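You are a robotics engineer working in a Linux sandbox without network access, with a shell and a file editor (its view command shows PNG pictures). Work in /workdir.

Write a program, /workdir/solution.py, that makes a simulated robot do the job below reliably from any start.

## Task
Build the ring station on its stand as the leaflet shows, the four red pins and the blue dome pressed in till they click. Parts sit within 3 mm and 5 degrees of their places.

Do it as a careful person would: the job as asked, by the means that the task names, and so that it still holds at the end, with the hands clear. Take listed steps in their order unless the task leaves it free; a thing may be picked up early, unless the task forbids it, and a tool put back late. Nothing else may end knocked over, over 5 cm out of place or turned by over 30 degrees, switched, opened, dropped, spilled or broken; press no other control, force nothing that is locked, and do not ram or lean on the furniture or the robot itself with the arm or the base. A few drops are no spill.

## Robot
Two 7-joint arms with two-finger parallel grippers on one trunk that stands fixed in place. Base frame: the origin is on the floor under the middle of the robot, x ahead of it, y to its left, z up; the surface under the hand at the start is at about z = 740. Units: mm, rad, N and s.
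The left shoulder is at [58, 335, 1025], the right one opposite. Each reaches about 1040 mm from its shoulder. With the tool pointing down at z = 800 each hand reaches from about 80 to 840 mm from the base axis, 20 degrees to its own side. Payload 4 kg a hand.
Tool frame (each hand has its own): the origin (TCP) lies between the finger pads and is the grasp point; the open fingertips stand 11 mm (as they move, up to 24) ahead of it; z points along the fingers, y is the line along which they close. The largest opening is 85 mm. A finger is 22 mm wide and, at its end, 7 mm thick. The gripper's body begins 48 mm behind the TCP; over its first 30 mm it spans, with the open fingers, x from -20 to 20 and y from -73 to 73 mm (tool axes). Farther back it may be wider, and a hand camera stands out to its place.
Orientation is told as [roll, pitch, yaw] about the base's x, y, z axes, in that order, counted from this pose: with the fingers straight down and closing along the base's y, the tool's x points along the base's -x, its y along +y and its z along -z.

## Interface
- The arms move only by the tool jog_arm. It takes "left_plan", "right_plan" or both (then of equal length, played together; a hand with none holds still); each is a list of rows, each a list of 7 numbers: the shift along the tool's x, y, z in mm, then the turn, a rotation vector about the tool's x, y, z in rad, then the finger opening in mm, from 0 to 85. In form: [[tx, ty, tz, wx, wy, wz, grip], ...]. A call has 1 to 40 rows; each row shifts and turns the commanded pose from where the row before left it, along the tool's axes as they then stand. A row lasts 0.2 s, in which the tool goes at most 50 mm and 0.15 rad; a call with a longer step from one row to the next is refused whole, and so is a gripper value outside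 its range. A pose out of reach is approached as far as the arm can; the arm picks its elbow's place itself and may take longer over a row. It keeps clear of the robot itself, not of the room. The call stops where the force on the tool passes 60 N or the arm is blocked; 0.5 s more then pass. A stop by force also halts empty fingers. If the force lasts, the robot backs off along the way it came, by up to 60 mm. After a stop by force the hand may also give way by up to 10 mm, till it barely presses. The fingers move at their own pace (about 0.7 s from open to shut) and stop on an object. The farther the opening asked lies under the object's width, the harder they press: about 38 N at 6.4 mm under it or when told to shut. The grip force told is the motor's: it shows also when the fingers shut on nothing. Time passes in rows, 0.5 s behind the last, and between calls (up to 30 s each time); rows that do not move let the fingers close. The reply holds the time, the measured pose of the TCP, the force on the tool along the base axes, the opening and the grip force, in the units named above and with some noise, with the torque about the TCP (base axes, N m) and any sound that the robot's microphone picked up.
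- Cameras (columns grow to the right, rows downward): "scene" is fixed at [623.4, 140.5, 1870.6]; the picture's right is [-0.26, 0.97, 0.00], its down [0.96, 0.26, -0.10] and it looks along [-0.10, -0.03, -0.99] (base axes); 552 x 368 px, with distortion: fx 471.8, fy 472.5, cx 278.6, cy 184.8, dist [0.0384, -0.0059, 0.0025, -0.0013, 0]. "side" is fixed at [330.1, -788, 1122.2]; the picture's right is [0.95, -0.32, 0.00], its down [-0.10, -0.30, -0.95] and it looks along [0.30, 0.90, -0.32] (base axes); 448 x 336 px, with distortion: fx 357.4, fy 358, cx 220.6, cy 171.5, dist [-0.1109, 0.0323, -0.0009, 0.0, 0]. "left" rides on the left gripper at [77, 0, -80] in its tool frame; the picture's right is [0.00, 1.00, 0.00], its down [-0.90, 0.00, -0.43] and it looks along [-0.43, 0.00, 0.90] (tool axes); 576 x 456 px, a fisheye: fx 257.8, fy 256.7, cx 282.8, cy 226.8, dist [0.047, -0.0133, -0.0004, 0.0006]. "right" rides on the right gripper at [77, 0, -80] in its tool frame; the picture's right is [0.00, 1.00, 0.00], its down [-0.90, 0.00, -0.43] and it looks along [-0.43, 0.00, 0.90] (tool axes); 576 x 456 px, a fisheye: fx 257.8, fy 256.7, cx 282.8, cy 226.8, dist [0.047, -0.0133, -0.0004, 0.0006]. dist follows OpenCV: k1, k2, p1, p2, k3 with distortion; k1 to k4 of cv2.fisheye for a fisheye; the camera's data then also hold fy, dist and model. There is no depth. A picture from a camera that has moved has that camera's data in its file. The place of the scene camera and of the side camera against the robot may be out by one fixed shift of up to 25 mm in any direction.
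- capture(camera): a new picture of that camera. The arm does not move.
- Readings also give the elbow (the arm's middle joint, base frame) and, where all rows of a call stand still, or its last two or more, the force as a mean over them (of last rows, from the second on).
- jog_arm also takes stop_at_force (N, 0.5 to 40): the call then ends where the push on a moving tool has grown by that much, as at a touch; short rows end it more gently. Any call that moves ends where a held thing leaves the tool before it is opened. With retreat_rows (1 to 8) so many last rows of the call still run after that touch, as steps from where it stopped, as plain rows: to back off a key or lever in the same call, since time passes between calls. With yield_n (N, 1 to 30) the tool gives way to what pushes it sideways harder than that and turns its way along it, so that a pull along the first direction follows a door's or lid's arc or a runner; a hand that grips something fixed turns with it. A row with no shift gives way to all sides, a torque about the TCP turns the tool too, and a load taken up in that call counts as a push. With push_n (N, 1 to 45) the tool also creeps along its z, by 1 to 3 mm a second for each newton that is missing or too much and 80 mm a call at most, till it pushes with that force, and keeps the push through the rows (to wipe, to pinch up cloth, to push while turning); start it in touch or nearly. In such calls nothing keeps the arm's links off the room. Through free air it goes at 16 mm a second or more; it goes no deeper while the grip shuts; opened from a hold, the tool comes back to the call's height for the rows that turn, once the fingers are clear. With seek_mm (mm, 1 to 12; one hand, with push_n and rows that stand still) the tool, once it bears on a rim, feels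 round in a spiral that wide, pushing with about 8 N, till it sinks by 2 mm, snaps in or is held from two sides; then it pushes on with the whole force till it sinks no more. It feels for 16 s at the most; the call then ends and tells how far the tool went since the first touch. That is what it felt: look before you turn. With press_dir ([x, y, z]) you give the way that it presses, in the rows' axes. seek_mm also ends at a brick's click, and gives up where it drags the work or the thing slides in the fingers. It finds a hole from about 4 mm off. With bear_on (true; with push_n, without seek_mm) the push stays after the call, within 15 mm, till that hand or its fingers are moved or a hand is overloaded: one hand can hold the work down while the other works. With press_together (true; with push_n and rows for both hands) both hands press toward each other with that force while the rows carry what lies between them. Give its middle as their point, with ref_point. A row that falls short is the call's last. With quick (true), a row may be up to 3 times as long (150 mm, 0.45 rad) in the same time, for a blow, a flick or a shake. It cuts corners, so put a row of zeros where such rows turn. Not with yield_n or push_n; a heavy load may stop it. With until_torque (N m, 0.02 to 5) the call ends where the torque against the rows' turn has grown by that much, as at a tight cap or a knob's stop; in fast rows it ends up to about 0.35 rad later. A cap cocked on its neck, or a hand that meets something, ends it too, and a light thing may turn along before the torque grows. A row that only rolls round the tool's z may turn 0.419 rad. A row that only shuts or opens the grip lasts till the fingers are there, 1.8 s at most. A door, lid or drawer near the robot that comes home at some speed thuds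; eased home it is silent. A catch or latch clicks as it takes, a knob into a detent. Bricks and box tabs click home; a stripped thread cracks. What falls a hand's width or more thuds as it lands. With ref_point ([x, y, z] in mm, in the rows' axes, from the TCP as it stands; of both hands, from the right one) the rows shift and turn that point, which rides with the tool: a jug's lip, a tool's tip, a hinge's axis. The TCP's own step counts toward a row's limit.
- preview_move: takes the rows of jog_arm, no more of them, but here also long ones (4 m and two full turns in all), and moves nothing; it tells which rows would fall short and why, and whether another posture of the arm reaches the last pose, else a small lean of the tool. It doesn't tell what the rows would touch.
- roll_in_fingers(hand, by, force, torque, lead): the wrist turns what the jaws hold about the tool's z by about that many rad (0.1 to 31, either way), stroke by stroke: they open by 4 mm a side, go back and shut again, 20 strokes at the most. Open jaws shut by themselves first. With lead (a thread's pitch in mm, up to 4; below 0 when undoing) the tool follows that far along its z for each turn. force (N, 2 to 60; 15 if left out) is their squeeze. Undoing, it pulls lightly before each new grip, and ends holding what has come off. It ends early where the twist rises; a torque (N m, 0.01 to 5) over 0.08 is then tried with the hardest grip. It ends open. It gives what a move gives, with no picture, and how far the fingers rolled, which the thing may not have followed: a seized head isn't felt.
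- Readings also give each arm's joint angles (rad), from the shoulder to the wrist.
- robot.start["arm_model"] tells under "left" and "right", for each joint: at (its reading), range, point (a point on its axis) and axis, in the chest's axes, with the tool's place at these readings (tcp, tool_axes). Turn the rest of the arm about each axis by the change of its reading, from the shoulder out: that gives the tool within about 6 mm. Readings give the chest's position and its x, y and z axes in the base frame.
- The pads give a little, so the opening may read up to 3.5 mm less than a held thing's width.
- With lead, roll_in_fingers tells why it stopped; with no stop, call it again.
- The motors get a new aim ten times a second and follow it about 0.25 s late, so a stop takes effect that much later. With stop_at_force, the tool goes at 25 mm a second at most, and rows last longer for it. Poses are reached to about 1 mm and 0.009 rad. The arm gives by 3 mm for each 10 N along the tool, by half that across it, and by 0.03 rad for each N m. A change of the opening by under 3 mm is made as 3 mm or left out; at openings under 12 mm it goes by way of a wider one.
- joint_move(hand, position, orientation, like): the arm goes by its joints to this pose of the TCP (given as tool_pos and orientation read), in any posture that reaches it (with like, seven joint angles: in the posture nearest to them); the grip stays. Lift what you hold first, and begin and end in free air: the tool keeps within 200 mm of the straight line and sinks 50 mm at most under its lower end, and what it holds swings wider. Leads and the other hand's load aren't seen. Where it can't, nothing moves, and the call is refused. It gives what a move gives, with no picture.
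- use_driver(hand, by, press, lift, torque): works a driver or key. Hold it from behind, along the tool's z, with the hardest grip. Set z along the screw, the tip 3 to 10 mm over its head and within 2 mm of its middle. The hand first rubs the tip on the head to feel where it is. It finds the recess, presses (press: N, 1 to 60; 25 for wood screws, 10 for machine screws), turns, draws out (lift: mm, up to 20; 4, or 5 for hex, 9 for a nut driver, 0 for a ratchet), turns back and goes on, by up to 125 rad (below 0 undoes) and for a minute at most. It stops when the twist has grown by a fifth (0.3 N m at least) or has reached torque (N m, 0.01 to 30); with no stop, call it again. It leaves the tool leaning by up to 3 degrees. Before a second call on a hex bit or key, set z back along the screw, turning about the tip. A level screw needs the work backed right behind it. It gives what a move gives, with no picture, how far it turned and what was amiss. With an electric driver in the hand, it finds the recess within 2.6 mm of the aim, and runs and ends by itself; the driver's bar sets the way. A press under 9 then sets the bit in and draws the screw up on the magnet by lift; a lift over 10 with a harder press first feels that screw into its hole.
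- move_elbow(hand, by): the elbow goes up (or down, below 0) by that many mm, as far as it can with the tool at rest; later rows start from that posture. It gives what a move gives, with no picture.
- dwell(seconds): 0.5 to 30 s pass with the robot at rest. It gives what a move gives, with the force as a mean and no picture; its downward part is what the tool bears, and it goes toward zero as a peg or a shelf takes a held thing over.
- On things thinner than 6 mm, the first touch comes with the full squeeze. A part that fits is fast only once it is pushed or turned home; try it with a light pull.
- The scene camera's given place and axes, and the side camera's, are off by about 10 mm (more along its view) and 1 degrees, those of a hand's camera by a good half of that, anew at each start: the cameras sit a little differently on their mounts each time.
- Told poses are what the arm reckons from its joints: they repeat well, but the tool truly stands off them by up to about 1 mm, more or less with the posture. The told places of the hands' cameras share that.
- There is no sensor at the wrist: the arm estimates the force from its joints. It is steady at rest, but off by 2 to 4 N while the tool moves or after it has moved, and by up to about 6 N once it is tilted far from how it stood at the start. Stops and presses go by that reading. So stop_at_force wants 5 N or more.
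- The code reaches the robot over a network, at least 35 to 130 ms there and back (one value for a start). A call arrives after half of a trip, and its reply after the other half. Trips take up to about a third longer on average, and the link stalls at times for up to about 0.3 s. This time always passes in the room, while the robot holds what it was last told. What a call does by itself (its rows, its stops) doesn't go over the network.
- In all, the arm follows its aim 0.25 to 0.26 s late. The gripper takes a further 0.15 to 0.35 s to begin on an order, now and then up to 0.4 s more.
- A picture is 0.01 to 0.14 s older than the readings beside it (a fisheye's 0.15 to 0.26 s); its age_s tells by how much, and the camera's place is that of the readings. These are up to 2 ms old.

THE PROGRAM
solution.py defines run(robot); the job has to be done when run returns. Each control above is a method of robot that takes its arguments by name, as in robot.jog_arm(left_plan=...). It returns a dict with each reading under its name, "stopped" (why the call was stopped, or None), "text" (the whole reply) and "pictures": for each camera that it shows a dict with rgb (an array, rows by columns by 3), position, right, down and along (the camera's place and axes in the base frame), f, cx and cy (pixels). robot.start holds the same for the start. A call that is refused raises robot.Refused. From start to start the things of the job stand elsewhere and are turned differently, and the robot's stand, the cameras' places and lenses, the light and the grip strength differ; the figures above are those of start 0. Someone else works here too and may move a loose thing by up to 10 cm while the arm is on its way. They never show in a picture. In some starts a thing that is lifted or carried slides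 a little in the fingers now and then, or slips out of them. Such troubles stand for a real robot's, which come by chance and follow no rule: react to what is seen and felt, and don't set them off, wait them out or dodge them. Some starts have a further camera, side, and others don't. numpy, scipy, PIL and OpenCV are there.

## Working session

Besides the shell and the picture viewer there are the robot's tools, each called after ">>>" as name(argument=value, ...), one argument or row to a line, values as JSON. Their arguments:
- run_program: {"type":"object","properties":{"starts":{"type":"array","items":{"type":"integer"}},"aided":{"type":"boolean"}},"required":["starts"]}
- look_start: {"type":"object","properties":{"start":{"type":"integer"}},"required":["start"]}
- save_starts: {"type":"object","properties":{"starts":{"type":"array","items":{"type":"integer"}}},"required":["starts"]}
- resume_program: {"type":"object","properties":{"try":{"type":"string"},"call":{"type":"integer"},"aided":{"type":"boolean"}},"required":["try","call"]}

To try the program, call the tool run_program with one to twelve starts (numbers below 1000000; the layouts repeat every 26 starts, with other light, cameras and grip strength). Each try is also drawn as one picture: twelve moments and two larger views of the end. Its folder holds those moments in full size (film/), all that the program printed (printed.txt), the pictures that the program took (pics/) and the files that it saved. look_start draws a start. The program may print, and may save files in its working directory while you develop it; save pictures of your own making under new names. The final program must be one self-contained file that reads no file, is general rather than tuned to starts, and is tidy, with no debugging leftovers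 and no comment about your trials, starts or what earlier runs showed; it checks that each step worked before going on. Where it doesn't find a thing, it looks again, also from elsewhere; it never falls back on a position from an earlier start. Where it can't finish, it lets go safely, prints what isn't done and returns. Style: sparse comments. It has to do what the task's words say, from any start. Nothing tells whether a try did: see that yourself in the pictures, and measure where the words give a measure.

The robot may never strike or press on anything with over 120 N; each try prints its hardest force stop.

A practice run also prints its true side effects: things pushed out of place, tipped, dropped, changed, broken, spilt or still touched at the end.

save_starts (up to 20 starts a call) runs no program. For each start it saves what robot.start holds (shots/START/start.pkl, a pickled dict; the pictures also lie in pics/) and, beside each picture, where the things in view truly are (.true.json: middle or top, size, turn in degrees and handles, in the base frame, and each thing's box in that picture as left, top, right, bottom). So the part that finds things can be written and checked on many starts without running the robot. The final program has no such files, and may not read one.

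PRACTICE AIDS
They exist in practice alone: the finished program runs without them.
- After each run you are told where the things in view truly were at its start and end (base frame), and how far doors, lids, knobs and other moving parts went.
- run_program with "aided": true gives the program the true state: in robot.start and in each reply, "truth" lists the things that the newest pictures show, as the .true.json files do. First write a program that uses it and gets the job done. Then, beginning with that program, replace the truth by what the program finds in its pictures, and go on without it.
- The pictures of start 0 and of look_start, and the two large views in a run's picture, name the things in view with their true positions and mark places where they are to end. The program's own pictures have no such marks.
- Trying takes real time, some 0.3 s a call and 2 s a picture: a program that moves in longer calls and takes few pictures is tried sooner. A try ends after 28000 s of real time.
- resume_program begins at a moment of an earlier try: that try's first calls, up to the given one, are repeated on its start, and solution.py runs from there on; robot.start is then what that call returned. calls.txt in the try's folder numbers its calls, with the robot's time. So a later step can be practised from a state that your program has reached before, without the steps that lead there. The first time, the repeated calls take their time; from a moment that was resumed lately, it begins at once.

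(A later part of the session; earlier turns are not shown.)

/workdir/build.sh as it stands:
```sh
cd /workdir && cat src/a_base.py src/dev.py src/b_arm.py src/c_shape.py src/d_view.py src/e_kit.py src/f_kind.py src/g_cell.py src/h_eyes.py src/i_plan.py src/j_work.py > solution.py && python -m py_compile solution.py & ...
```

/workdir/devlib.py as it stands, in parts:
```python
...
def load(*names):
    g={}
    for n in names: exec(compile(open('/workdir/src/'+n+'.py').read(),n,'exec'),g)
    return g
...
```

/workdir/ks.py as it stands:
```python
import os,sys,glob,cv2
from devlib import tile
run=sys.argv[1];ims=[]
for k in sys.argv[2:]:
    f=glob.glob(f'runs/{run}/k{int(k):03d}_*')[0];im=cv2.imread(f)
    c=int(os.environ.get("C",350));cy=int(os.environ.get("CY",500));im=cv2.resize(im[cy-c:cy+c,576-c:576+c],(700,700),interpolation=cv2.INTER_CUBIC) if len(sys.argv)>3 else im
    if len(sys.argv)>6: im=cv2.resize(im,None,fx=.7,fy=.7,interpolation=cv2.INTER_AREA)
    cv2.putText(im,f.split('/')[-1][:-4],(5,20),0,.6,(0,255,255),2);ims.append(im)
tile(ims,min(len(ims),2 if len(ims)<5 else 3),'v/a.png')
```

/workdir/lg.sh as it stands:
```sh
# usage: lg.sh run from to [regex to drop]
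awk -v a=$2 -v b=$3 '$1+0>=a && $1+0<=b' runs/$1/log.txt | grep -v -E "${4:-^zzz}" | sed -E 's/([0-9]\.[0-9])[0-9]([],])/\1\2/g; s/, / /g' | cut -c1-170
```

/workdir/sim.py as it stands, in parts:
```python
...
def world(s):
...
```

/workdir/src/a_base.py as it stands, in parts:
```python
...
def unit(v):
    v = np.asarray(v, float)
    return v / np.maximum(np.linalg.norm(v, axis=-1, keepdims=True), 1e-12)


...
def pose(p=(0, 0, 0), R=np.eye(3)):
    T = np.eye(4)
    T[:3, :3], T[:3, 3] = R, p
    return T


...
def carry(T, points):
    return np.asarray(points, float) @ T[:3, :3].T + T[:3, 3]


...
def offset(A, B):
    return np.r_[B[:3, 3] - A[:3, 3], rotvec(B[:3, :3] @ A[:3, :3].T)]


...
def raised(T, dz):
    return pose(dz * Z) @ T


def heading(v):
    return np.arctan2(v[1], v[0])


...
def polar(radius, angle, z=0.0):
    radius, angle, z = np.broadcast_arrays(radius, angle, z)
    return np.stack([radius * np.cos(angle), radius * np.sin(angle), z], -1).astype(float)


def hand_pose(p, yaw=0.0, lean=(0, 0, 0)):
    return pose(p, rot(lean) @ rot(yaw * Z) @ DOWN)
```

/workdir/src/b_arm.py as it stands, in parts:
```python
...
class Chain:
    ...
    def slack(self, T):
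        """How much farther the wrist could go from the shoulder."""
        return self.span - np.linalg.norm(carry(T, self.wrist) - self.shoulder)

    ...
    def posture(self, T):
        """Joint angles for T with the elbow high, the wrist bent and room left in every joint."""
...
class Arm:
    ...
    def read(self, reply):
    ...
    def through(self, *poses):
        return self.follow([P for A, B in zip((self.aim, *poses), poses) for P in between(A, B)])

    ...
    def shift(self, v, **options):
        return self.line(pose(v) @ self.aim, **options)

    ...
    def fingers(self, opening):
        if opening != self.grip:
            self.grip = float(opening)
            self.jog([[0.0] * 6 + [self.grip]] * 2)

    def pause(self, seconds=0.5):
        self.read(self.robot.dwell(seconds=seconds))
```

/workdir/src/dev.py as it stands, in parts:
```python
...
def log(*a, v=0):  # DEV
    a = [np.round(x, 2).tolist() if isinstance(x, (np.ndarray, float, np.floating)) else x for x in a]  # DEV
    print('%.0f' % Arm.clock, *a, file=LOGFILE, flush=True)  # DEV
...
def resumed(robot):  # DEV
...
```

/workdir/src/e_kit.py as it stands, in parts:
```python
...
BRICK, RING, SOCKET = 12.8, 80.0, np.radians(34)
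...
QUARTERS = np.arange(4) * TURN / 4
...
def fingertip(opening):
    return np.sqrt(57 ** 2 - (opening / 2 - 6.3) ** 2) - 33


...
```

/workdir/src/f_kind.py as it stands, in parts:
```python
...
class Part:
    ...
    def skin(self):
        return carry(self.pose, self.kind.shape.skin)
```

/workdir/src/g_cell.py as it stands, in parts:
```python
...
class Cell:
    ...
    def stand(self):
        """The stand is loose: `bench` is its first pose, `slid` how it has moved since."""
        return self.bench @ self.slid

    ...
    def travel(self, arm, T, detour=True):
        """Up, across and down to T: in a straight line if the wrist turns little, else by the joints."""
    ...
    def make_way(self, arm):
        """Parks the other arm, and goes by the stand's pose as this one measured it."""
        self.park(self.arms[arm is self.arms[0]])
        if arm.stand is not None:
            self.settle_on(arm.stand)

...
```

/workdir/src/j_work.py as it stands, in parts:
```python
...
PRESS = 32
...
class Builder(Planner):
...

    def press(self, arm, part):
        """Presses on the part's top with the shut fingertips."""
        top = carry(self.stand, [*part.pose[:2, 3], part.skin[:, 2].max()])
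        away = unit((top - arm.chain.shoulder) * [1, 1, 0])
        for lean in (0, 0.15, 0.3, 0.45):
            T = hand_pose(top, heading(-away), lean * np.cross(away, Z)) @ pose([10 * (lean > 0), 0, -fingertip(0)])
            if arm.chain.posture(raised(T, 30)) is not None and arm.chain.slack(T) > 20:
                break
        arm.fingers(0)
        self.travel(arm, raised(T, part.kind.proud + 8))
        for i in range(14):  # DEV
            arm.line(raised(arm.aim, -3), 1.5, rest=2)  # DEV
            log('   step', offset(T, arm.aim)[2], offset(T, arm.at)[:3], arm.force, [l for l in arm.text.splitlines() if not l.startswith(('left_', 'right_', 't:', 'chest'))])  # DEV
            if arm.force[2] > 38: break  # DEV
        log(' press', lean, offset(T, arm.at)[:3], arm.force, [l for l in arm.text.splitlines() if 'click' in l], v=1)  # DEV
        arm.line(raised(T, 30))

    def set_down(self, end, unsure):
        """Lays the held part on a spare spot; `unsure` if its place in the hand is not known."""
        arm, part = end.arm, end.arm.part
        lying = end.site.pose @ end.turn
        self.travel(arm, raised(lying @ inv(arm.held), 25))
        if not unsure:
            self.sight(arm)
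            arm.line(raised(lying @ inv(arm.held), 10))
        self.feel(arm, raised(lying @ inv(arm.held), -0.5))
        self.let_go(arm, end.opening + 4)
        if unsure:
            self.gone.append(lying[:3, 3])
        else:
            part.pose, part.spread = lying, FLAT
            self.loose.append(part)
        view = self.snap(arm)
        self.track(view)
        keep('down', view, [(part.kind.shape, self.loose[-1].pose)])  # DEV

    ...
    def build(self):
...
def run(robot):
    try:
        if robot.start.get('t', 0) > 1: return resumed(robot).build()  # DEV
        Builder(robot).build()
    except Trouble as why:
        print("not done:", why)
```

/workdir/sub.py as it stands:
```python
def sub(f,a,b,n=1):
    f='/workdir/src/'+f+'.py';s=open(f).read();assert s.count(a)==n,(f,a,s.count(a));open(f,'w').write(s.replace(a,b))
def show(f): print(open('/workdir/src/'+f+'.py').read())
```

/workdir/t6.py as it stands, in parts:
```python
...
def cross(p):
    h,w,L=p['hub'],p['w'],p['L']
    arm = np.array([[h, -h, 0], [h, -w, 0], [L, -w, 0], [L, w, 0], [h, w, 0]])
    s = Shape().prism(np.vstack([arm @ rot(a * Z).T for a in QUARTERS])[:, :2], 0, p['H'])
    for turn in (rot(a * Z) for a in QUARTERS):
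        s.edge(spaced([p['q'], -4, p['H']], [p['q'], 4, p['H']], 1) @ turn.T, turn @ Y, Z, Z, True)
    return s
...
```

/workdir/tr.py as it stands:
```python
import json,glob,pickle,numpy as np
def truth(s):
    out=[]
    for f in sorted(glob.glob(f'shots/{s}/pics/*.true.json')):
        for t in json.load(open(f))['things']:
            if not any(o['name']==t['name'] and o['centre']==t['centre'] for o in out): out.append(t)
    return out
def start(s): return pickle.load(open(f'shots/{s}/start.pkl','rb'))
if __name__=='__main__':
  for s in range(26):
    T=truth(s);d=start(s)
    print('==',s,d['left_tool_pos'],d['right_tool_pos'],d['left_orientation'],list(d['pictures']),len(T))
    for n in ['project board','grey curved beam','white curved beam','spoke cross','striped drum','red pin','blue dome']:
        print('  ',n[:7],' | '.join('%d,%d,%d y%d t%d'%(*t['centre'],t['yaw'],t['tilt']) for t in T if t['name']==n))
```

View /workdir/start0/pics/000_scene.png

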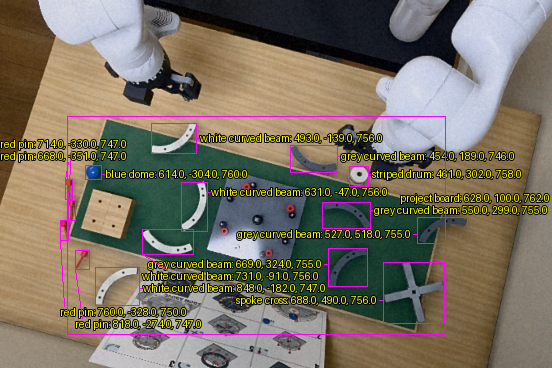

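```bash
cd /workdir; for r in 015_start25 015_start17 015_start9; do echo == $r; grep -n -E "step|press|placed" runs/$r/log.txt | sed -E 's/([0-9]\.[0-9])[0-9]([],])/\1\2/g; s/, / /g' | cut -c1-140 | tail -n +9 | head -90; done
```

```text
== 015_start25
149:423  placed 0.61 0.61 [0.1 0.2 10.3 0.9 -0.1 -0.0]
150:435    step 19.0 [0.6 -0.0 18.6] [-1.2 -1.7 -0.6] ["right joints allow a turn about the tool's z of: [3.142 -3.142]"]
151:437    step 16.0 [0.5 0.1 16.4] [-0.6 -1.9 -0.2] ["right joints allow a turn about the tool's z of: [3.142 -3.142]"]
152:438    step 13.0 [1.3 0.3 16.0] [-0.7 -2.0 2.4] ["right joints allow a turn about the tool's z of: [3.142 -3.142]"]
153:440    step 10.0 [1.8 0.7 15.7] [-1.0 -2.0 5.1] ["right joints allow a turn about the tool's z of: [3.142 -3.142]"]
154:441    step 7.0 [2.1 1.4 15.7] [-1.3 -2.4 6.8] ["right joints allow a turn about the tool's z of: [3.142 -3.142]"]
155:442    step 4.0 [2.3 1.5 15.5] [-1.2 -2.5 9.5] ["right joints allow a turn about the tool's z of: [3.142 -3.142]"]
156:444    step 1.0 [3.1 2.0 15.2] [-2.3 -3.4 12.4] ["right joints allow a turn about the tool's z of: [3.142 -3.142]"]
157:445    step -2.0 [3.2 1.8 15.1] [-1.9 -2.7 14.2] ["right joints allow a turn about the tool's z of: [3.142 -3.142]"]
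158:447    step -5.0 [3.6 1.6 14.8] [-2.7 -3.5 17.0] ["right joints allow a turn about the tool's z of: [3.142 -3.142]"]
159:448    step -8.0 [3.8 1.9 14.7] [-3.2 -4.8 19.9] ["right joints allow a turn about the tool's z of: [3.142 -3.142]"]
160:449    step -11.0 [4.3 2.3 14.4] [-4.5 -5.8 22.8] ["right joints allow a turn about the tool's z of: [3.142 -3.142]"]
161:451    step -14.0 [4.4 2.2 14.3] [-4.5 -5.6 24.6] ["right joints allow a turn about the tool's z of: [3.142 -3.142]"]
162:452    step -17.0 [4.7 2.4 14.1] [-5.5 -6.3 27.4] ["right joints allow a turn about the tool's z of: [3.142 -3.142]"]
163:454    step -20.0 [4.9 2.7 14.2] [-6.7 -7.3 30.4] ["right joints allow a turn about the tool's z of: [3.142 -3.142]"]
164:454  press 0.3 [4.9 2.7 14.2] [-6.7 -7.3 30.4] []
166:456  placed 0.0 0.0 [0.0 0.0 0.0 0.0 0.0 0.0]
190:535  placed 0.26 0.26 [0.3 -0.1 1.5 0.1 -0.0 -0.0]
191:544    step 19.0 [-0.2 0.3 18.6] [0.6 -0.5 2.0] ["left joints allow a turn about the tool's z of: [3.665 -3.665]"]
192:545    step 16.0 [-0.1 0.2 15.7] [-0.7 -1.6 0.8] ["left joints allow a turn about the tool's z of: [3.665 -3.665]"]
193:546    step 13.0 [0.3 0.0 14.1] [-0.6 -0.7 4.2] ["left joints allow a turn about the tool's z of: [3.665 -3.665]"]
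194:548    step 10.0 [1.0 -0.3 13.6] [-0.7 -0.4 7.1] ["left joints allow a turn about the tool's z of: [3.665 -3.665]"]
195:549    step 7.0 [1.0 -0.1 12.9] [-1.1 -0.6 9.0] ["left joints allow a turn about the tool's z of: [3.665 -3.665]"]
196:551    step 4.0 [1.1 -0.2 11.7] [-1.0 0.4 11.8] ["left joints allow a turn about the tool's z of: [3.665 -3.665]"]
197:552    step 1.0 [0.2 -0.1 4.5] [0.1 1.2 6.9] ["left joints allow a turn about the tool's z of: [3.665 -3.665]"]
198:553    step -2.0 [0.5 0.5 1.8] [-0.3 1.2 6.9] ["left joints allow a turn about the tool's z of: [3.665 -3.665]"]
199:555    step -5.0 [0.5 0.2 -0.3] [0.1 1.5 8.5] ["left joints allow a turn about the tool's z of: [3.665 -3.665]" 'heard: snap']
200:556    step -8.0 [0.8 -0.1 -0.4] [-1.2 3.3 12.3] ["left joints allow a turn about the tool's z of: [3.665 -3.665]"]
201:558    step -11.0 [0.7 0.0 -0.6] [-1.3 3.4 16.9] ["left joints allow a turn about the tool's z of: [3.665 -3.665]"]
202:559    step -14.0 [0.8 0.0 -0.7] [-2.9 4.3 21.6] ["left joints allow a turn about the tool's z of: [3.665 -3.665]"]
203:560    step -17.0 [0.8 -0.1 -0.8] [-4.6 5.0 26.4] ["left joints allow a turn about the tool's z of: [3.665 -3.665]"]
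204:562    step -20.0 [0.8 0.1 -0.9] [-5.8 5.9 31.0] ["left joints allow a turn about the tool's z of: [3.665 -3.665]"]
205:562  press 0 [0.8 0.1 -0.9] [-5.8 5.9 31.0] []
207:564  placed 0.7 0.7 [0.0 -0.0 -0.1 1.0 0.1 -0.0]
228:646  placed 0.64 0.64 [0.2 0.4 12.7 -1.3 -0.0 0.0]
229:659    step 19.0 [-0.1 0.3 20.1] [-0.5 -1.3 0.3] ["right joints allow a turn about the tool's z of: [3.316 -3.316]"]
230:660    step 16.0 [-0.0 0.3 16.7] [-0.4 -1.4 0.4] ["right joints allow a turn about the tool's z of: [3.316 -3.316]"]
231:662    step 13.0 [0.7 0.8 16.0] [-0.5 -2.0 3.0] ["right joints allow a turn about the tool's z of: [3.316 -3.316]"]
232:663    step 10.0 [1.3 1.0 15.3] [-1.2 -2.0 5.1] ["right joints allow a turn about the tool's z of: [3.316 -3.316]"]
233:665    step 7.0 [1.6 1.1 14.5] [-1.0 -2.3 8.5] ["right joints allow a turn about the tool's z of: [3.316 -3.316]"]
234:666    step 4.0 [2.0 1.5 14.3] [-1.8 -2.6 11.2] ["right joints allow a turn about the tool's z of: [3.316 -3.316]"]
235:667    step 1.0 [2.0 1.8 13.9] [-2.7 -3.1 14.5] ["right joints allow a turn about the tool's z of: [3.316 -3.316]"]
236:669    step -2.0 [2.5 2.1 13.7] [-5.1 -3.9 18.0] ["right joints allow a turn about the tool's z of: [3.316 -3.316]"]
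237:670    step -5.0 [2.5 2.2 13.4] [-5.8 -4.6 20.0] ["right joints allow a turn about the tool's z of: [3.316 -3.316]"]
238:672    step -8.0 [2.7 2.3 13.2] [-6.0 -4.3 23.2] ["right joints allow a turn about the tool's z of: [3.316 -3.316]"]
239:673    step -11.0 [2.7 2.7 12.9] [-6.4 -5.1 26.6] ["right joints allow a turn about the tool's z of: [3.316 -3.316]"]
240:674    step -14.0 [3.1 2.9 12.6] [-8.9 -6.0 30.2] ["right joints allow a turn about the tool's z of: [3.316 -3.316]"]
241:676    step -17.0 [3.0 3.2 12.4] [-8.8 -6.7 32.4] ["right joints allow a turn about the tool's z of: [3.316 -3.316]"]
242:677    step -20.0 [3.3 3.0 12.1] [-10.2 -6.5 35.6] ["right joints allow a turn about the tool's z of: [3.316 -3.316]"]
243:677  press 0.15 [3.3 3.0 12.1] [-10.2 -6.5 35.6] []
245:679  placed 0.6 0.6 [-0.2 0.2 0.8 0.8 -0.6 -0.0]
271:759  placed 0.55 0.55 [0.3 0.0 12.7 -0.3 1.2 0.0]
272:772    step 19.0 [0.2 0.2 19.8] [-0.4 -0.9 0.3] ["right joints allow a turn about the tool's z of: [3.316 -3.316]"]
273:773    step 16.0 [0.1 0.6 16.7] [-1.0 -1.3 1.6] ["right joints allow a turn about the tool's z of: [3.316 -3.316]"]
274:774    step 13.0 [0.7 0.8 15.9] [-0.9 -1.6 4.6] ["right joints allow a turn about the tool's z of: [3.316 -3.316]"]
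275:776    step 10.0 [1.0 0.8 14.9] [-1.2 -1.7 7.0] ["right joints allow a turn about the tool's z of: [3.316 -3.316]"]
276:777    step 7.0 [1.5 1.5 14.9] [-1.8 -2.4 9.8] ["right joints allow a turn about the tool's z of: [3.316 -3.316]"]
277:778    step 4.0 [1.7 1.7 14.7] [-2.3 -2.7 13.1] ["right joints allow a turn about the tool's z of: [3.316 -3.316]"]
278:780    step 1.0 [1.9 2.1 14.7] [-2.8 -3.1 15.1] ["right joints allow a turn about the tool's z of: [3.316 -3.316]"]
279:781    step -2.0 [2.0 2.3 14.5] [-3.1 -3.2 18.3] ["right joints allow a turn about the tool's z of: [3.316 -3.316]"]
280:783    step -5.0 [2.1 2.7 14.1] [-3.9 -4.2 21.7] ["right joints allow a turn about the tool's z of: [3.316 -3.316]"]
281:784    step -8.0 [2.2 3.0 13.9] [-4.8 -4.9 24.8] ["right joints allow a turn about the tool's z of: [3.316 -3.316]"]
282:786    step -11.0 [2.3 3.3 13.8] [-6.0 -6.1 28.3] ["right joints allow a turn about the tool's z of: [3.316 -3.316]"]
283:787    step -14.0 [2.4 3.4 13.6] [-5.9 -6.0 31.3] ["right joints allow a turn about the tool's z of: [3.316 -3.316]"]
284:788    step -17.0 [2.5 3.7 13.4] [-6.9 -7.2 34.6] ["right joints allow a turn about the tool's z of: [3.316 -3.316]"]
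285:790    step -20.0 [2.5 4.2 13.4] [-7.7 -7.8 36.9] ["right joints allow a turn about the tool's z of: [3.316 -3.316]"]
286:790  press 0.15 [2.5 4.2 13.4] [-7.7 -7.8 36.9] []
288:792  placed 0.59 0.0 [-0.1 -0.1 7.3 0.1 -0.1 0.0]
302:830  placed 0.87 0.87 [0.3 -0.1 -0.4 0.0 -0.2 0.9]
316:860  placed 0.8 0.8 [0.1 0.5 0.0 -1.2 0.3 0.0]
330:894  placed 0.81 0.81 [-0.0 0.4 1.3 -1.7 -0.5 -0.0]
331:904    step 5.0 [0.4 0.4 5.3] [-1.0 -1.0 1.0] ["right joints allow a turn about the tool's z of: [3.316 -3.316]"]
332:906    step 2.0 [0.5 0.1 3.1] [-1.8 -1.5 3.0] ["right joints allow a turn about the tool's z of: [3.316 -3.316]"]
333:907    step -1.0 [0.8 0.3 2.9] [-2.3 -2.0 6.7] ["right joints allow a turn about the tool's z of: [3.316 -3.316]"]
334:908    step -4.0 [0.9 0.3 2.8] [-3.2 -2.8 9.0] ["right joints allow a turn about the tool's z of: [3.316 -3.316]"]
335:910    step -7.0 [0.9 0.2 2.7] [-2.9 -2.3 12.1] ["right joints allow a turn about the tool's z of: [3.316 -3.316]"]
336:911    step -10.0 [1.7 0.8 1.8] [-2.6 -2.7 15.2] ["right joints allow a turn about the tool's z of: [3.316 -3.316]"]
337:913    step -13.0 [1.5 0.8 1.3] [-5.3 -3.7 19.1] ["right joints allow a turn about the tool's z of: [3.316 -3.316]" 'heard: snap']
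338:914    step -16.0 [1.5 0.8 1.3] [-5.9 -4.1 21.6] ["right joints allow a turn about the tool's z of: [3.316 -3.316]"]
339:915    step -19.0 [1.6 0.8 1.3] [-7.0 -5.2 25.2] ["right joints allow a turn about the tool's z of: [3.316 -3.316]"]
340:917    step -22.0 [1.7 0.8 1.4] [-8.3 -6.1 28.6] ["right joints allow a turn about the tool's z of: [3.316 -3.316]"]
341:918    step -25.0 [1.8 0.8 1.4] [-9.5 -7.1 31.9] ["right joints allow a turn about the tool's z of: [3.316 -3.316]"]
342:920    step -28.0 [1.8 0.9 1.4] [-11.0 -8.2 35.5] ["right joints allow a turn about the tool's z of: [3.316 -3.316]"]
343:921    step -31.0 [1.9 0.9 1.4] [-12.2 -9.2 39.0] ["right joints allow a turn about the tool's z of: [3.316 -3.316]"]
344:921  press 0.15 [1.9 0.9 1.4] [-12.2 -9.2 39.0] []
346:923  placed 0.68 0.68 [-0.2 -0.1 -1.6 0.3 -0.4 -0.0]
== 015_start17
== 015_start9
199:711  placed 0.67 0.67 [0.3 0.2 12.2 -1.2 -0.1 -0.0]
200:723    step 19.0 [-0.1 -0.0 19.0] [-0.3 0.6 0.0] ["right joints allow a turn about the tool's z of: [3.316 -3.316]"]
201:724    step 16.0 [0.2 0.2 16.3] [-0.5 0.3 1.8] ["right joints allow a turn about the tool's z of: [3.316 -3.316]"]
202:726    step 13.0 [0.4 0.4 15.5] [-0.6 0.4 4.3] ["right joints allow a turn about the tool's z of: [3.316 -3.316]"]
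203:727    step 10.0 [1.2 0.4 14.7] [-1.3 -0.5 6.2] ["right joints allow a turn about the tool's z of: [3.316 -3.316]"]
204:729    step 7.0 [1.2 0.5 13.8] [-1.0 -0.5 7.8] ["right joints allow a turn about the tool's z of: [3.316 -3.316]"]
205:730    step 4.0 [1.3 1.0 13.3] [-1.0 -0.6 10.6] ["right joints allow a turn about the tool's z of: [3.316 -3.316]"]
206:731    step 1.0 [1.1 0.6 5.4] [-0.6 -0.2 5.3] ["right joints allow a turn about the tool's z of: [3.316 -3.316]"]
207:733    step -2.0 [0.8 0.3 2.0] [-0.7 -0.2 5.4] ["right joints allow a turn about the tool's z of: [3.316 -3.316]" 'heard: snap']
208:734    step -5.0 [1.1 0.4 1.0] [-1.0 -0.1 7.4] ["right joints allow a turn about the tool's z of: [3.316 -3.316]"]
209:735    step -8.0 [1.2 0.6 0.8] [-1.6 -0.8 10.3] ["right joints allow a turn about the tool's z of: [3.316 -3.316]"]
210:737    step -11.0 [1.4 0.8 0.6] [-2.7 -1.2 13.6] ["right joints allow a turn about the tool's z of: [3.316 -3.316]"]
211:738    step -14.0 [1.8 1.0 0.4] [-4.5 -2.1 17.3] ["right joints allow a turn about the tool's z of: [3.316 -3.316]"]
212:739    step -17.0 [2.0 1.2 0.3] [-5.7 -2.9 20.9] ["right joints allow a turn about the tool's z of: [3.316 -3.316]"]
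213:741    step -20.0 [2.2 1.3 0.2] [-7.1 -3.5 24.3] ["right joints allow a turn about the tool's z of: [3.316 -3.316]"]
214:741  press 0.15 [2.2 1.3 0.2] [-7.1 -3.5 24.3] []
216:743  placed 0.56 0.56 [-0.0 0.1 -0.9 -0.1 0.0 0.0]
```

```bash
cd /workdir; ls runs/015_start25 | head -100 | tr '\n' ' '; tail -5 runs/015_start25/calls.txt; cat sim.py; cat devlib.py
```

```text
calls.txt ck_124.1.pkl ck_153.4.pkl ck_192.3.pkl ck_223.2.pkl ck_256.2.pkl ck_286.4.pkl ck_321.3.pkl ck_350.0.pkl ck_391.4.pkl ck_457.1.pkl ck_486.4.pkl ck_565.3.pkl ck_602.5.pkl ck_680.6.pkl ck_716.3.pkl ck_793.6.pkl ck_831.5.pkl ck_861.5.pkl film film.png k000_pick_130.jpg k001_hand_140.jpg k002_hand_143.jpg k003_placed_152.jpg k004_pick_163.jpg k005_hand_173.jpg k006_hand_176.jpg k007_hand_178.jpg k008_hand_181.jpg k009_placed_191.jpg k010_pick_201.jpg k011_hand_210.jpg k012_hand_212.jpg k013_placed_222.jpg k014_pick_228.jpg k015_hand_243.jpg k016_hand_245.jpg k017_placed_255.jpg k018_pick_265.jpg k019_hand_275.jpg k020_hand_278.jpg k021_placed_285.jpg k022_pick_297.jpg k023_hand_310.jpg k024_hand_312.jpg k025_placed_320.jpg k026_pick_329.jpg k027_hand_339.jpg k028_hand_341.jpg k029_placed_349.jpg k030_pick_362.jpg k031_hand_380.jpg k032_hand_382.jpg k033_placed_390.jpg k034_pick_397.jpg k035_hand_412.jpg k036_hand_415.jpg k037_placed_423.jpg k038_placed_456.jpg k039_pick_466.jpg k040_hand_479.jpg k041_down_485.jpg k042_pick_504.jpg k043_hand_524.jpg k044_hand_527.jpg k045_placed_535.jpg k046_placed_564.jpg k047_pick_576.jpg k048_hand_595.jpg k049_down_601.jpg k050_pick_614.jpg k051_hand_635.jpg k052_hand_638.jpg k053_placed_646.jpg k054_placed_679.jpg k055_pick_688.jpg k056_hand_707.jpg k057_down_715.jpg k058_pick_727.jpg k059_hand_745.jpg k060_hand_748.jpg k061_hand_751.jpg k062_placed_759.jpg k063_placed_792.jpg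 k064_pick_804.jpg k065_hand_816.jpg k066_hand_818.jpg k067_placed_830.jpg k068_pick_837.jpg k069_hand_847.jpg k070_hand_850.jpg k071_placed_860.jpg k072_pick_874.jpg k073_hand_884.jpg k074_hand_887.jpg k075_placed_894.jpg k076_placed_923.jpg log.txt pics 559 921.0 s jog_arm
560 922.0 s jog_arm
561 923.1 s dwell
562 923.2 s capture
563 927.0 s jog_arm
from devlib import *
from tr import *
g=load('a_base','dev','b_arm','c_shape','d_view','e_kit','f_kind','g_cell','h_eyes','i_plan');globals().update(g)
from scipy.optimize import minimize
np.set_printoptions(suppress=True,precision=2,linewidth=170)
class R: pass
NAMES=['grey curved beam','white curved beam','red pin','spoke cross','striped drum','blue dome']
def world(s):
    r=R();r.start=start(s);c=Planner(r);T=truth(s)
    b=[t for t in T if t['name']=='project board']
    if b:st=np.array(b[0]['centre'][:2])-[5,0]
    else:c.locate_stand();st=np.round((c.stand[:2,3]-[23,0])/50)*50+[23,0]
    c.settle_on(pose([*st,761.7]))
    if s==21:T.append(dict(name='red pin',centre=[758,-385,756],yaw=175,tilt=90))
    if s==7:T.append(dict(name='red pin',centre=[757,-235,756],yaw=188,tilt=90))
    for k,n in zip(c.kinds,NAMES):
        sk=k.shape.skin;mid=(sk.min(0)+sk.max(0))/2
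        for t in T:
            if t['name']!=n:continue
            best=None;tilt=np.radians(abs(t['tilt']-(90 if k.paint==RED else 0)))
            for az in (np.arange(24)*TURN/24 if tilt else [0]):
                Rm=rot(polar(tilt,az))@rot(np.radians(t['yaw']+90)*Z)@k.lying[:3,:3]
                P=pose(np.array(t['centre'],float)-Rm@mid,Rm);gap=c.floor.gap(carry(P,sk))
                if best is None or gap>best[0]:best=(gap,P)
            c.loose.append(Part(k,raised(best[1],-best[0])))
    return c
if __name__=='__main__':
  g['log']=lambda *a:None
  for s in map(int,sys.argv[1:]):
    c=world(s);out=[];t0=time.time()
    for k in c.kinds:
        line=''
        for n in range(12):
            if not c.vacant(k):break
            try:pick,end=c.plan(k)
            except Trouble as e: line+=' FAIL'+str([p.middle.round() for p in c.loose if p.kind is k]);break
            p=pick.site.part;p.pose=end.site.pose@end.turn@inv(pick.turn);final=end.site.pose[2,3]>c.stand[2,3]+10
            if final:p.pose=inv(c.stand)@raised(p.pose,-k.proud);c.loose.remove(p);c.placed.append(p)
            line+=' %s%s%.0f'%(pick.arm.side[0],'' if final else '*',pick.cost+pick.grasp.cost+end.cost)+('(%d w%.0f)'%(k.grasps.index(pick.grasp),pick.grasp.width) if pick.grasp.makeshift else '')
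        out.append(k.name.split()[-1][:3]+line)
    print(s,'%.0fs'%(time.time()-t0),' | '.join(out),flush=True)
import pickle,glob,json,sys,os,time
def load(*names):
    g={}
    for n in names: exec(compile(open('/workdir/src/'+n+'.py').read(),n,'exec'),g)
    return g
def overlay(g,view,items,scale=3,crop=None,gam=0.7,all=False):
    np,cv2=g['np'],g['cv2']
    im=(255*(np.clip(view.rgb,0,255)/255)**gam).astype(np.uint8)[...,::-1]
    im=cv2.resize(im,None,fx=scale,fy=scale,interpolation=cv2.INTER_CUBIC)
    pts=[]
    for sh,T in items:
        e=view.edges(sh,T,3)
        if e is None: continue
        px=view.project(g['carry'](T,e[4]));hit=(e[2]*np.exp(-.5*(e[1]/.9)**2)).max(1);pts.append(px)
        for p,h in zip((px+.5)*scale-.5,hit):
            cv2.circle(im,(int(p[0]*16),int(p[1]*16)),14,(0,255,0) if h>.4 else (255,0,255),-1,cv2.LINE_AA,4)
    if crop and pts:
        p=np.vstack(pts);c=(p.min(0)+p.max(0))/2*scale;w,h=crop
        x=int(np.clip(c[0]-w/2,0,im.shape[1]-w));y=int(np.clip(c[1]-h/2,0,im.shape[0]-h));im=im[y:y+h,x:x+w]
    return im
def tile(ims,cols,out):
    import numpy as np,cv2
    h=max(i.shape[0] for i in ims);w=max(i.shape[1] for i in ims);rows=(len(ims)+cols-1)//cols
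    M=np.zeros((rows*h,cols*w,3),np.uint8)
    for k,i in enumerate(ims): M[k//cols*h:k//cols*h+i.shape[0],k%cols*w:k%cols*w+i.shape[1]]=i
    cv2.imwrite(out,M)
```

```bash
cd /workdir; sh lg.sh 015_start25 391 800 "step|apart|stand|found" | head -90; grep -n -E " (391\.4|486\.4|602\.5|716\.3|423\.[0-9]|646\.[0-9]|759\.[0-9]) s" runs/015_start25/calls.txt
```

```text
391 plan red pin right cost 0.68 g 6 from [538.3 -221.3 776.1] [-0.3 -0.4 -0.8] 25.75 to [679.5 126.2 833.0] [0.4 0.7 -0.5]
401  feel 8 [-0.4 0.1 0.5] [-1.1 2.1 2.4] False False
403  took [-0.4 -1.8 -0.5] opening 14.0 43.7 [-0.9 2.0 3.4]
412  hand 0.78 69 [-0.3 0.0 -0.6 0.0 0.7 0.2] slid 0.8 [0.5 -0.1 -1.6 0.0 1.7 0.8]
412  miss [-0.5 2.0 -46.6 -0.4 0.4 -0.2]
415  hand 0.78 69 [-0.4 0.0 -0.5 -0.0 0.3 -0.0] slid 0.8 [1.7 0.0 2.5 0.0 29.2 0.3]
415  miss [0.1 -0.0 -37.5 -0.4 -0.2 0.5]
420  feel 12 [-0.6 -0.1 -0.8] [-0.7 -2.9 2.8] False False
423  placed 0.61 0.61 [0.1 0.2 10.3 0.9 -0.1 -0.0]
454  press 0.3 [4.9 2.7 14.2] [-6.7 -7.3 30.4] []
456  placed 0.0 0.0 [0.0 0.0 0.0 0.0 0.0 0.0]
457 plan red pin right cost 3.83 g 1 from [744.5 -299.7 775.0] [0.0 0.0 -1.0] 25.75 to [394.4 -3.2 765.1] [0.0 0.0 -1.0]
466 lost blue dome [783.8 -223.5 753.3] 0.19 0.0
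470  feel 8 [-0.0 0.3 0.5] [-1.5 -1.5 0.2] False False
472  took [-2.0 -1.4 -0.2] opening 13.6 43.8 [-1.2 -1.5 -0.6]
479  hand 0.62 115 [-1.0 -0.0 0.6 -0.0 -1.1 -0.6] slid 0.7 [-2.7 0.2 2.8 -0.0 -8.5 -0.3]
482  feel 8 [-0.2 -0.3 0.3] [-2.1 -1.1 2.7] False False
486 plan red pin left cost 0.69 g 9 from [390.7 -5.7 766.7] [0.4 0.2 -0.8] 25.75 to [551.8 35.8 833.0] [0.2 0.8 -0.5]
508  feel 8 [-0.1 -0.2 0.2] [1.2 -1.0 0.7] False False
509  took [-0.4 1.0 0.8] opening 13.6 43.3 [1.3 -1.1 1.0]
509 detour left [551.2 36.4 866.3]
524  hand 0.85 104 [-0.7 0.0 -0.1 -0.0 -1.3 0.2] slid 0.86 [-0.5 0.0 -0.4 -0.0 -3.2 0.6]
524  miss [-0.4 -0.6 -47.6 -1.2 -0.0 0.3]
527  hand 0.85 104 [-0.8 0.0 -0.0 -0.0 -1.4 0.2] slid 0.86 [-1.2 0.0 0.6 0.0 0.0 0.5]
527  miss [0.1 -0.7 -37.9 -0.0 0.1 -0.5]
531  feel 12 [-0.2 -1.2 -1.6] [2.8 2.4 6.3] False False
535  placed 0.26 0.26 [0.3 -0.1 1.5 0.1 -0.0 -0.0]
562  press 0 [0.8 0.1 -0.9] [-5.8 5.9 31.0] []
564  placed 0.7 0.7 [0.0 -0.0 -0.1 1.0 0.1 -0.0]
565 plan red pin right cost 4.1 g 4 from [750.9 -53.1 776.9] [0.3 0.1 -0.9] 25.75 to [400.0 -2.7 767.9] [-0.0 -0.3 -0.9]
580  feel 8 [0.0 -0.2 0.1] [-0.8 -2.2 -0.4] False False
582  took [-1.1 1.3 -0.2] opening 14.0 43.8 [-0.8 -2.3 -0.5]
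595  hand 0.6 116 [-0.7 0.1 0.4 0.1 0.1 -2.0] slid 0.62 [-3.7 0.4 4.3 0.0 5.2 -3.1]
598  feel 8 [-0.0 0.2 0.2] [-0.5 0.5 1.7] False False
602 plan red pin right cost 0.75 g 6 from [400.0 -14.0 766.7] [0.0 0.5 -0.8] 25.75 to [658.1 15.6 833.0] [0.4 0.7 -0.5]
618  feel 8 [-0.0 -0.4 -0.5] [-2.0 -2.6 -0.3] False False
620  took [-0.3 0.7 -0.3] opening 13.6 44.1 [-1.9 -2.7 -0.2]
635  hand 0.66 70 [-1.5 0.0 -0.4 0.0 0.3 0.2] slid 0.68 [-1.8 -0.0 -0.0 0.0 0.4 1.2]
635  miss [-0.5 1.0 -45.8 -0.7 0.1 -0.6]
638  hand 0.7 70 [-1.5 0.0 -0.3 0.0 0.4 0.1] slid 0.73 [-1.9 -0.0 0.1 0.0 0.7 1.3]
638  miss [0.1 -0.3 -37.8 -0.1 -0.1 0.5]
643  feel 12 [-0.6 -1.1 -1.1] [-2.0 -4.2 2.7] False False
646  placed 0.64 0.64 [0.2 0.4 12.7 -1.3 -0.0 0.0]
677  press 0.15 [3.3 3.0 12.1] [-10.2 -6.5 35.6] []
679  placed 0.6 0.6 [-0.2 0.2 0.8 0.8 -0.6 -0.0]
681 plan red pin right cost 4.15 g 4 from [751.5 -142.3 776.4] [0.2 0.2 -0.9] 25.75 to [400.0 -2.7 767.4] [-0.0 -0.3 -0.9]
692  feel 8 [-0.0 -0.7 -0.3] [-1.6 -1.6 -0.7] False False
694  took [0.3 0.6 0.2] opening 14.0 44.1 [-1.7 -1.6 -0.5]
707  hand 0.61 111 [-1.5 -0.0 0.4 0.0 2.2 -0.9] slid 0.62 [-2.5 0.0 1.5 0.0 2.2 -1.3]
710  feel 8 [-0.3 -0.3 -0.5] [-0.7 0.0 2.8] False False
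715 lost red pin [400.0 2.4 746.5] 0.37 0.28
716 plan red pin right cost 0.67 g 6 from [393.5 -13.6 766.7] [0.0 0.5 -0.8] 25.75 to [559.8 161.0 833.0] [0.7 0.2 -0.5]
732  feel 8 [-0.2 0.0 0.2] [-2.6 -3.5 0.8] False False
733  took [0.2 1.9 -0.2] opening 13.6 44.1 [-3.0 -3.5 0.3]
745  hand 0.71 67 [-1.3 0.1 -0.8 0.0 0.4 0.3] slid 0.75 [0.6 0.2 2.9 -0.0 32.0 1.8]
745  miss [0.6 0.4 -46.5 -0.3 0.5 0.0]
748  hand 0.74 66 [-1.3 0.1 -0.8 0.0 0.5 0.3] slid 0.75 [0.6 0.2 3.0 -0.0 32.3 1.9]
748  miss [-0.5 0.8 -37.5 0.3 0.1 0.0]
751  hand 0.74 66 [-1.4 0.2 -0.7 -0.0 0.5 0.0] slid 0.74 [0.6 0.1 2.9 -0.1 31.8 1.7]
751  miss [0.3 -0.0 -37.5 -0.2 0.0 -0.4]
756  feel 12 [-1.3 0.1 -1.2] [1.6 -2.7 1.8] False False
759  placed 0.55 0.55 [0.3 0.0 12.7 -0.3 1.2 0.0]
790  press 0.15 [2.5 4.2 13.4] [-7.7 -7.8 36.9] []
792  placed 0.59 0.0 [-0.1 -0.1 7.3 0.1 -0.1 0.0]
794 plan spoke cross left cost 1.06 g 0 from [728.7 448.0 775.5] [-0.0 -0.0 -1.0] 28.0 to [595.3 100.3 806.4] [0.0 0.0 -1.0]
236:236 391.4 s dwell
256:256 423.1 s dwell
257:257 423.2 s capture
300:300 486.4 s dwell
366:366 602.5 s dwell
389:389 646.1 s dwell
390:390 646.2 s capture
433:433 716.3 s dwell
458:458 759.0 s dwell
459:459 759.1 s capture
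```

```bash
cd /workdir; C=330 CY=480 python ks.py 015_start25 52 53 54 61 62 63
```

```text
(no output)
```

View /workdir/v/a.png

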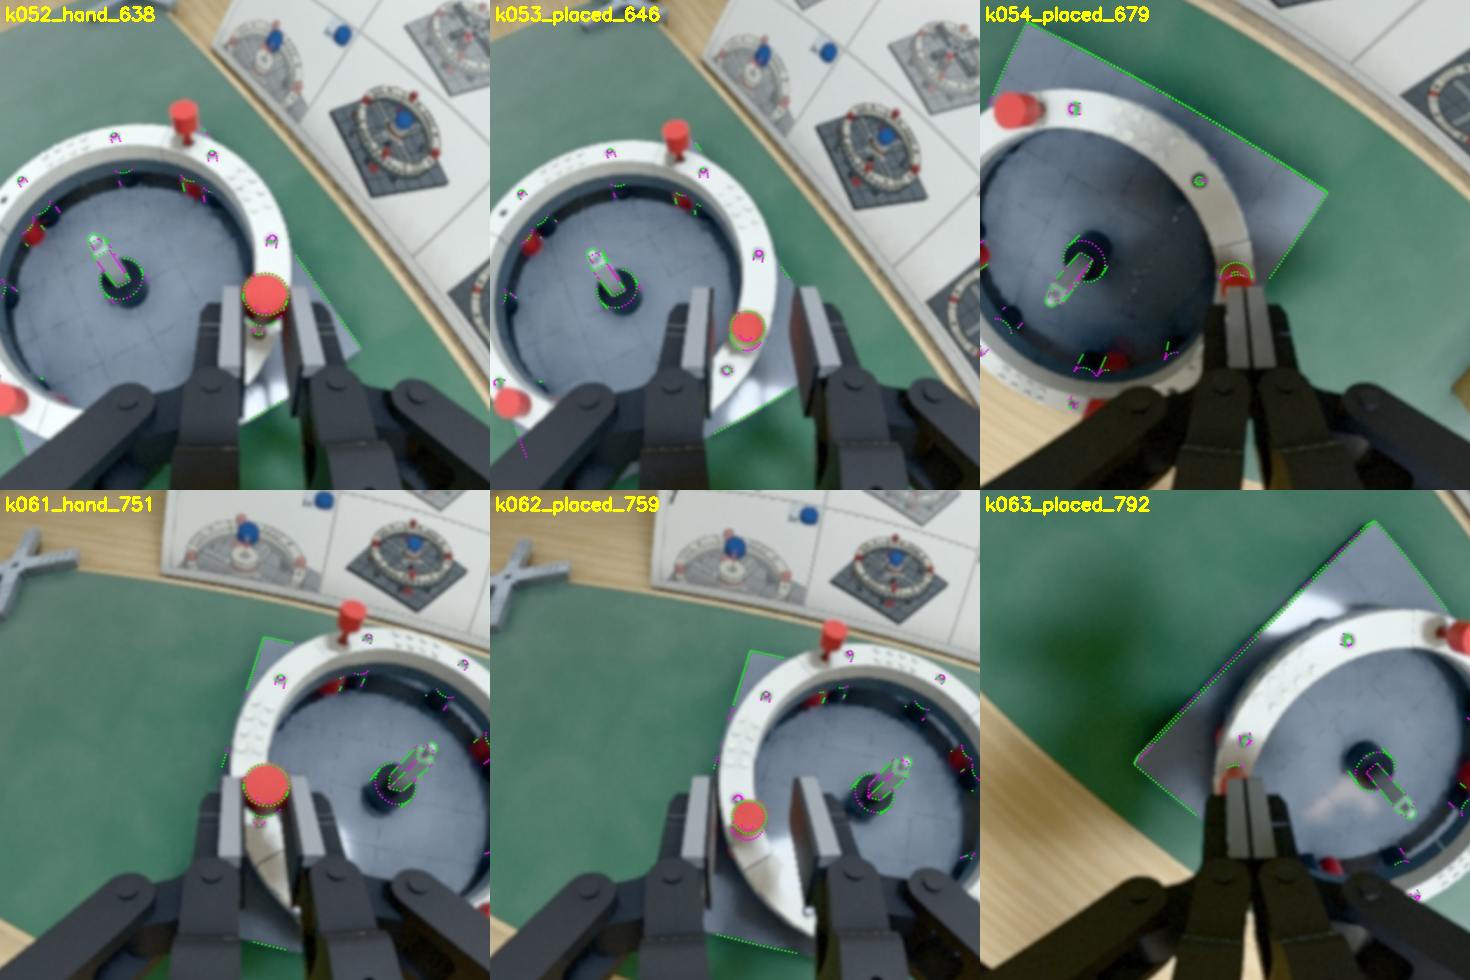

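```bash
cd /workdir; export OMP_NUM_THREADS=1; cat > t1.py <<'E'
from sim import *
for s in range(26):
    c=world(s);out=[]
    for top in [*polar(RING,QUARTERS+SOCKET,72),np.array([0,0,83.])]:
        p=carry(c.stand,top);o=[]
        for arm in c.arms:
            away=unit((p-arm.chain.shoulder)*[1,1,0])
            T=hand_pose(p,heading(-away))@pose([0,0,-fingertip(0)])
            o.append('%4.0f%s'%(arm.chain.slack(raised(T,12)),' ' if arm.chain.posture(raised(T,12)) is not None else '!'))
        out.append(''.join(o))
    print(s,c.stand[:2,3],'|'.join(out))
E
python t1.py
```

```text
0 [623. 100.]   58  -70!| 167   -2!| 143   86 |  38    9 | 101    6!
1 [673. -50.]  -41! -37!|  65   48 |  22  117 | -78!  24 |  -8!  38 
2 [623.  50.]   43  -44!| 151   29 | 119  112 |  16   30 |  82   32 
3 [623. -50.]    3!   7 | 107   89 |  60  161 | -38!  70 |  33   81 
4 [673. 100.]   15 -109!| 125  -37!| 104   47 |  -3! -33!|  60  -33!
5 [673.   0.]  -20! -60!|  88   21 |  52   95 | -51!   6 |  17   16 
6 [623.  50.]   41  -41!| 149   32 | 117  115 |  14   33 |  80   34 
7 [623. 100.]   57  -71!| 166   -2!| 143   85 |  37    8 | 101    5!
8 [673. 100.]   12 -111!| 122  -38!| 101   46 |  -6! -35!|  57  -35!
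9 [623. -50.]    3!   7 | 108   90 |  61  161 | -37!  70 |  34   82 
10 [623. 100.]   61  -71!| 170   -2!| 145   85 |  40    8 | 104    5!
11 [623.  50.]   42  -43!| 150   30 | 118  113 |  15   31 |  81   33 
12 [623.  50.]   42  -42!| 150   31 | 117  114 |  14   33 |  81   34 
13 [623.  50.]   42  -42!| 149   31 | 117  114 |  14   32 |  81   34 
14 [673. 100.]   15 -111!| 124  -38!| 103   46 |  -3! -35!|  60  -35!
15 [623.   0.]   25  -17!| 132   60 |  91  138 |  -9!  52 |  60   58 
16 [623. -50.]    3!   6!| 107   88 |  60  160 | -38!  69 |  33   81 
17 [623.  50.]   47  -43!| 155   30 | 122  113 |  19   31 |  86   33 
18 [623.   0.]   23  -17!| 130   61 |  90  139 | -11!  52 |  58   59 
19 [623. -50.]    3!   6 | 107   89 |  60  160 | -38!  69 |  33   81 
20 [673. 100.]   10 -111!| 120  -39!| 100   45 |  -7! -35!|  56  -35!
21 [623. -50.]    1!   7 | 105   89 |  59  161 | -39!  70 |  31   81 
22 [623. 100.]   57  -70!| 166   -2!| 142   86 |  37    8 | 101    5!
23 [673. 100.]   13 -112!| 122  -39!| 102   45 |  -5! -35!|  58  -35!
24 [623. -50.]    4!   6 | 108   88 |  61  160 | -37!  69 |  34   81 
25 [623. 100.]   62  -71!| 171   -2!| 147   85 |  42    8 | 106    5!
```

```bash
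cd /workdir; grep -n " 793.6 s" runs/015_start25/calls.txt; cp src/j_work.py /tmp/j_work.bak; python - <<'E'
from sub import sub
s=open('/workdir/src/j_work.py').read()
a=s.index('    def press(self, arm, part):');b=s.index('    def set_down(')
s=s[:a]+'''    def press(self, arm, part, leans=(0, 0.15, 0.3, 0.45)):
        """Presses straight down on the part's top with the shut fingertips; returns whether it clicked."""
        top = carry(self.stand, [*part.pose[:2, 3], part.skin[:, 2].max()])
        away = unit((top - arm.chain.shoulder) * [1, 1, 0])
        for lean in leans:
            T = hand_pose(top, heading(-away), lean * np.cross(away, Z)) @ pose([10 * (lean > 0), 0, -fingertip(0)])
            if arm.chain.posture(raised(T, 30)) is not None and arm.chain.slack(T) > 20:
                break
        arm.fingers(0)
        self.travel(arm, raised(T, part.kind.proud + 6))
        arm.pause()
        free, clicked = arm.force, False
        for _ in range(24):
            drift = offset(T, arm.at)[:3] * [1, 1, 0]
            arm.shift(-1.2 * drift - 2.5 * Z, step=2, rest=1)
            log('   step', offset(T, arm.aim)[:3], offset(T, arm.at)[:3], arm.force - free, [l for l in arm.text.splitlines() if 'heard' in l])  # DEV
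            clicked |= "snap" in arm.text
            if arm.force[2] - free[2] > (15 if clicked else PRESS):
                break
        log(' press', lean, clicked)  # DEV
        arm.through(raised(T, offset(T, arm.at)[2] + 2), raised(T, 30))
        return clicked

'''+s[b:]
s=s.replace('''        if robot.start.get('t', 0) > 1: return resumed(robot).build()  # DEV
''','''        if robot.start.get('t', 0) > 1:  # DEV
            b = resumed(robot); arm = b.arms[1]; b.make_way(arm)  # DEV
            pins = [p for p in b.placed if p.kind.clicks]  # DEV
            for p, leans in zip([pins[0], pins[2], pins[3]], [(0.3,), (0.3,), (0.15,)]): b.press(arm, p, leans)  # DEV
            return  # DEV
''')
open('/workdir/src/j_work.py','w').write(s)
E
sh build.sh
```

```text
481:481 793.6 s dwell
1480 solution.py
```

>>> resume_program(
  try="015_start25",
  call=481,
)

```text
start 25: the program crashed; ended at 791 s after 0 calls; force stops 0; side effects: none; picture: runs/016_start25/film.png
truly, at the start (base frame, mm): grey curved beam middle [487.0, 247.0, 755.0], turned -19.0 degrees; white curved beam middle [539.0, -95.0, 756.0], turned -87.0 degrees; grey curved beam middle [575.0, 401.0, 755.0], turned 168.0 degrees; white curved beam middle [611.0, -297.0, 756.0], turned -125.0 degrees; grey curved beam middle [667.0, 291.0, 755.0], turned -89.0 degrees; white curved beam middle [428.0, -84.0, 747.0], turned -148.0 degrees; grey curved beam middle [501.0, 505.0, 755.0], turned -11.0 degrees; white curved beam middle [419.0, 53.0, 747.0], turned -74.0 degrees; spoke cross middle [757.0, 459.0, 756.0], turned 21.0 degrees; striped drum middle [427.0, 331.0, 753.0], turned -131.0 degrees; red pin middle [525.0, -241.0, 756.0], turned -160.0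 degrees; red pin middle [739.0, -59.0, 756.0], turned -179.0 degrees; red pin middle [751.0, -314.0, 756.0], turned -84.0 degrees; red pin middle [742.0, -151.0, 756.0], turned -169.0 degrees; blue dome middle [785.0, -224.0, 758.0], turned -169.0 degrees; project board middle [628.0, 100.0, 762.0], turned -90.0 degrees
truly, at the end (base frame, mm): grey curved beam middle [673.0, 148.0, 787.0], turned -46.0 degrees; white curved beam middle [692.0, 99.0, 801.0], turned -90.0 degrees; grey curved beam middle [574.0, 51.0, 787.0], turned 134.0 degrees; white curved beam middle [554.0, 100.0, 801.0], turned 90.0 degrees; grey curved beam middle [672.0, 50.0, 787.0], turned -135.0 degrees; white curved beam middle [623.0, 30.0, 801.0], turned 180.0 degrees; grey curved beam middle [575.0, 149.0, 787.0], turned 45.0 degrees; white curved beam middle [624.0, 169.0, 801.0], turned 0.0 degrees; spoke cross middle [757.0, 459.0, 756.0], turned 21.0 degrees; striped drum middle [427.0, 331.0, 753.0], turned -131.0 degrees; red pin middle [690.0, 144.0, 810.0], turned -128.0 degrees; red pin middle [667.0, 33.0, 809.0], turned -132.0 degrees; red pin middle [557.0, 55.0, 796.0], turned -117.0 degrees; red pin middle [399.0, 15.0, 747.0], turned 1.0 degrees; blue dome middle [845.0, -162.0, 751.0], turned -162.0 degrees; ring stand middle [623.0, 100.0, 788.0], turned -90.0 degrees
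Traceback (most recent call last):
  File "solution.py", line 1474, in run
    b = resumed(robot); arm = b.arms[1]; b.make_way(arm)  # DEV
  File "solution.py", line 118, in resumed
    d = min((pickle.load(open(f, 'rb')) for f in files[::-1]), key=lambda d: np.linalg.norm(d['at'][:3, 3] - robot.start['left_tool_pos']))  # DEV
ValueError: min() iterable argument is empty
```

```bash
cd /workdir; python - <<'E'
from sub import sub
sub('dev','''    files = sorted(glob.glob('/workdir/runs/*/ck_%.1f.pkl' % t))  # DEV
    d = min((pickle.load(open(f, 'rb')) for f in files[::-1]), key=lambda d: np.linalg.norm(d['at'][:3, 3] - robot.start['left_tool_pos']))  # DEV
''','''    d = pickle.load(open(open('/workdir/resume.txt').read().strip(), 'rb'))  # DEV
''')
sub('j_work','zip([pins[0], pins[2], pins[3]], [(0.3,), (0.3,), (0.15,)])','zip([pins[0], pins[2]], [(0.3,), (0.3,)])')
E
cat > rs.sh <<'E'
# usage: rs.sh run time  -> chooses the last checkpoint at or before that time, prints its call
cd /workdir; f=$(ls runs/$1/ck_*.pkl | sed -E 's/.*ck_(.*)\.pkl/\1/' | sort -n | awk -v t=$2 '$1<=t+0.6' | tail -1)
echo /workdir/runs/$1/ck_$f.pkl > resume.txt; grep " $f s dwell" runs/$1/calls.txt
E
sh rs.sh 015_start25 794; sh build.sh
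```

```text
481 793.6 s dwell
1479 solution.py
```

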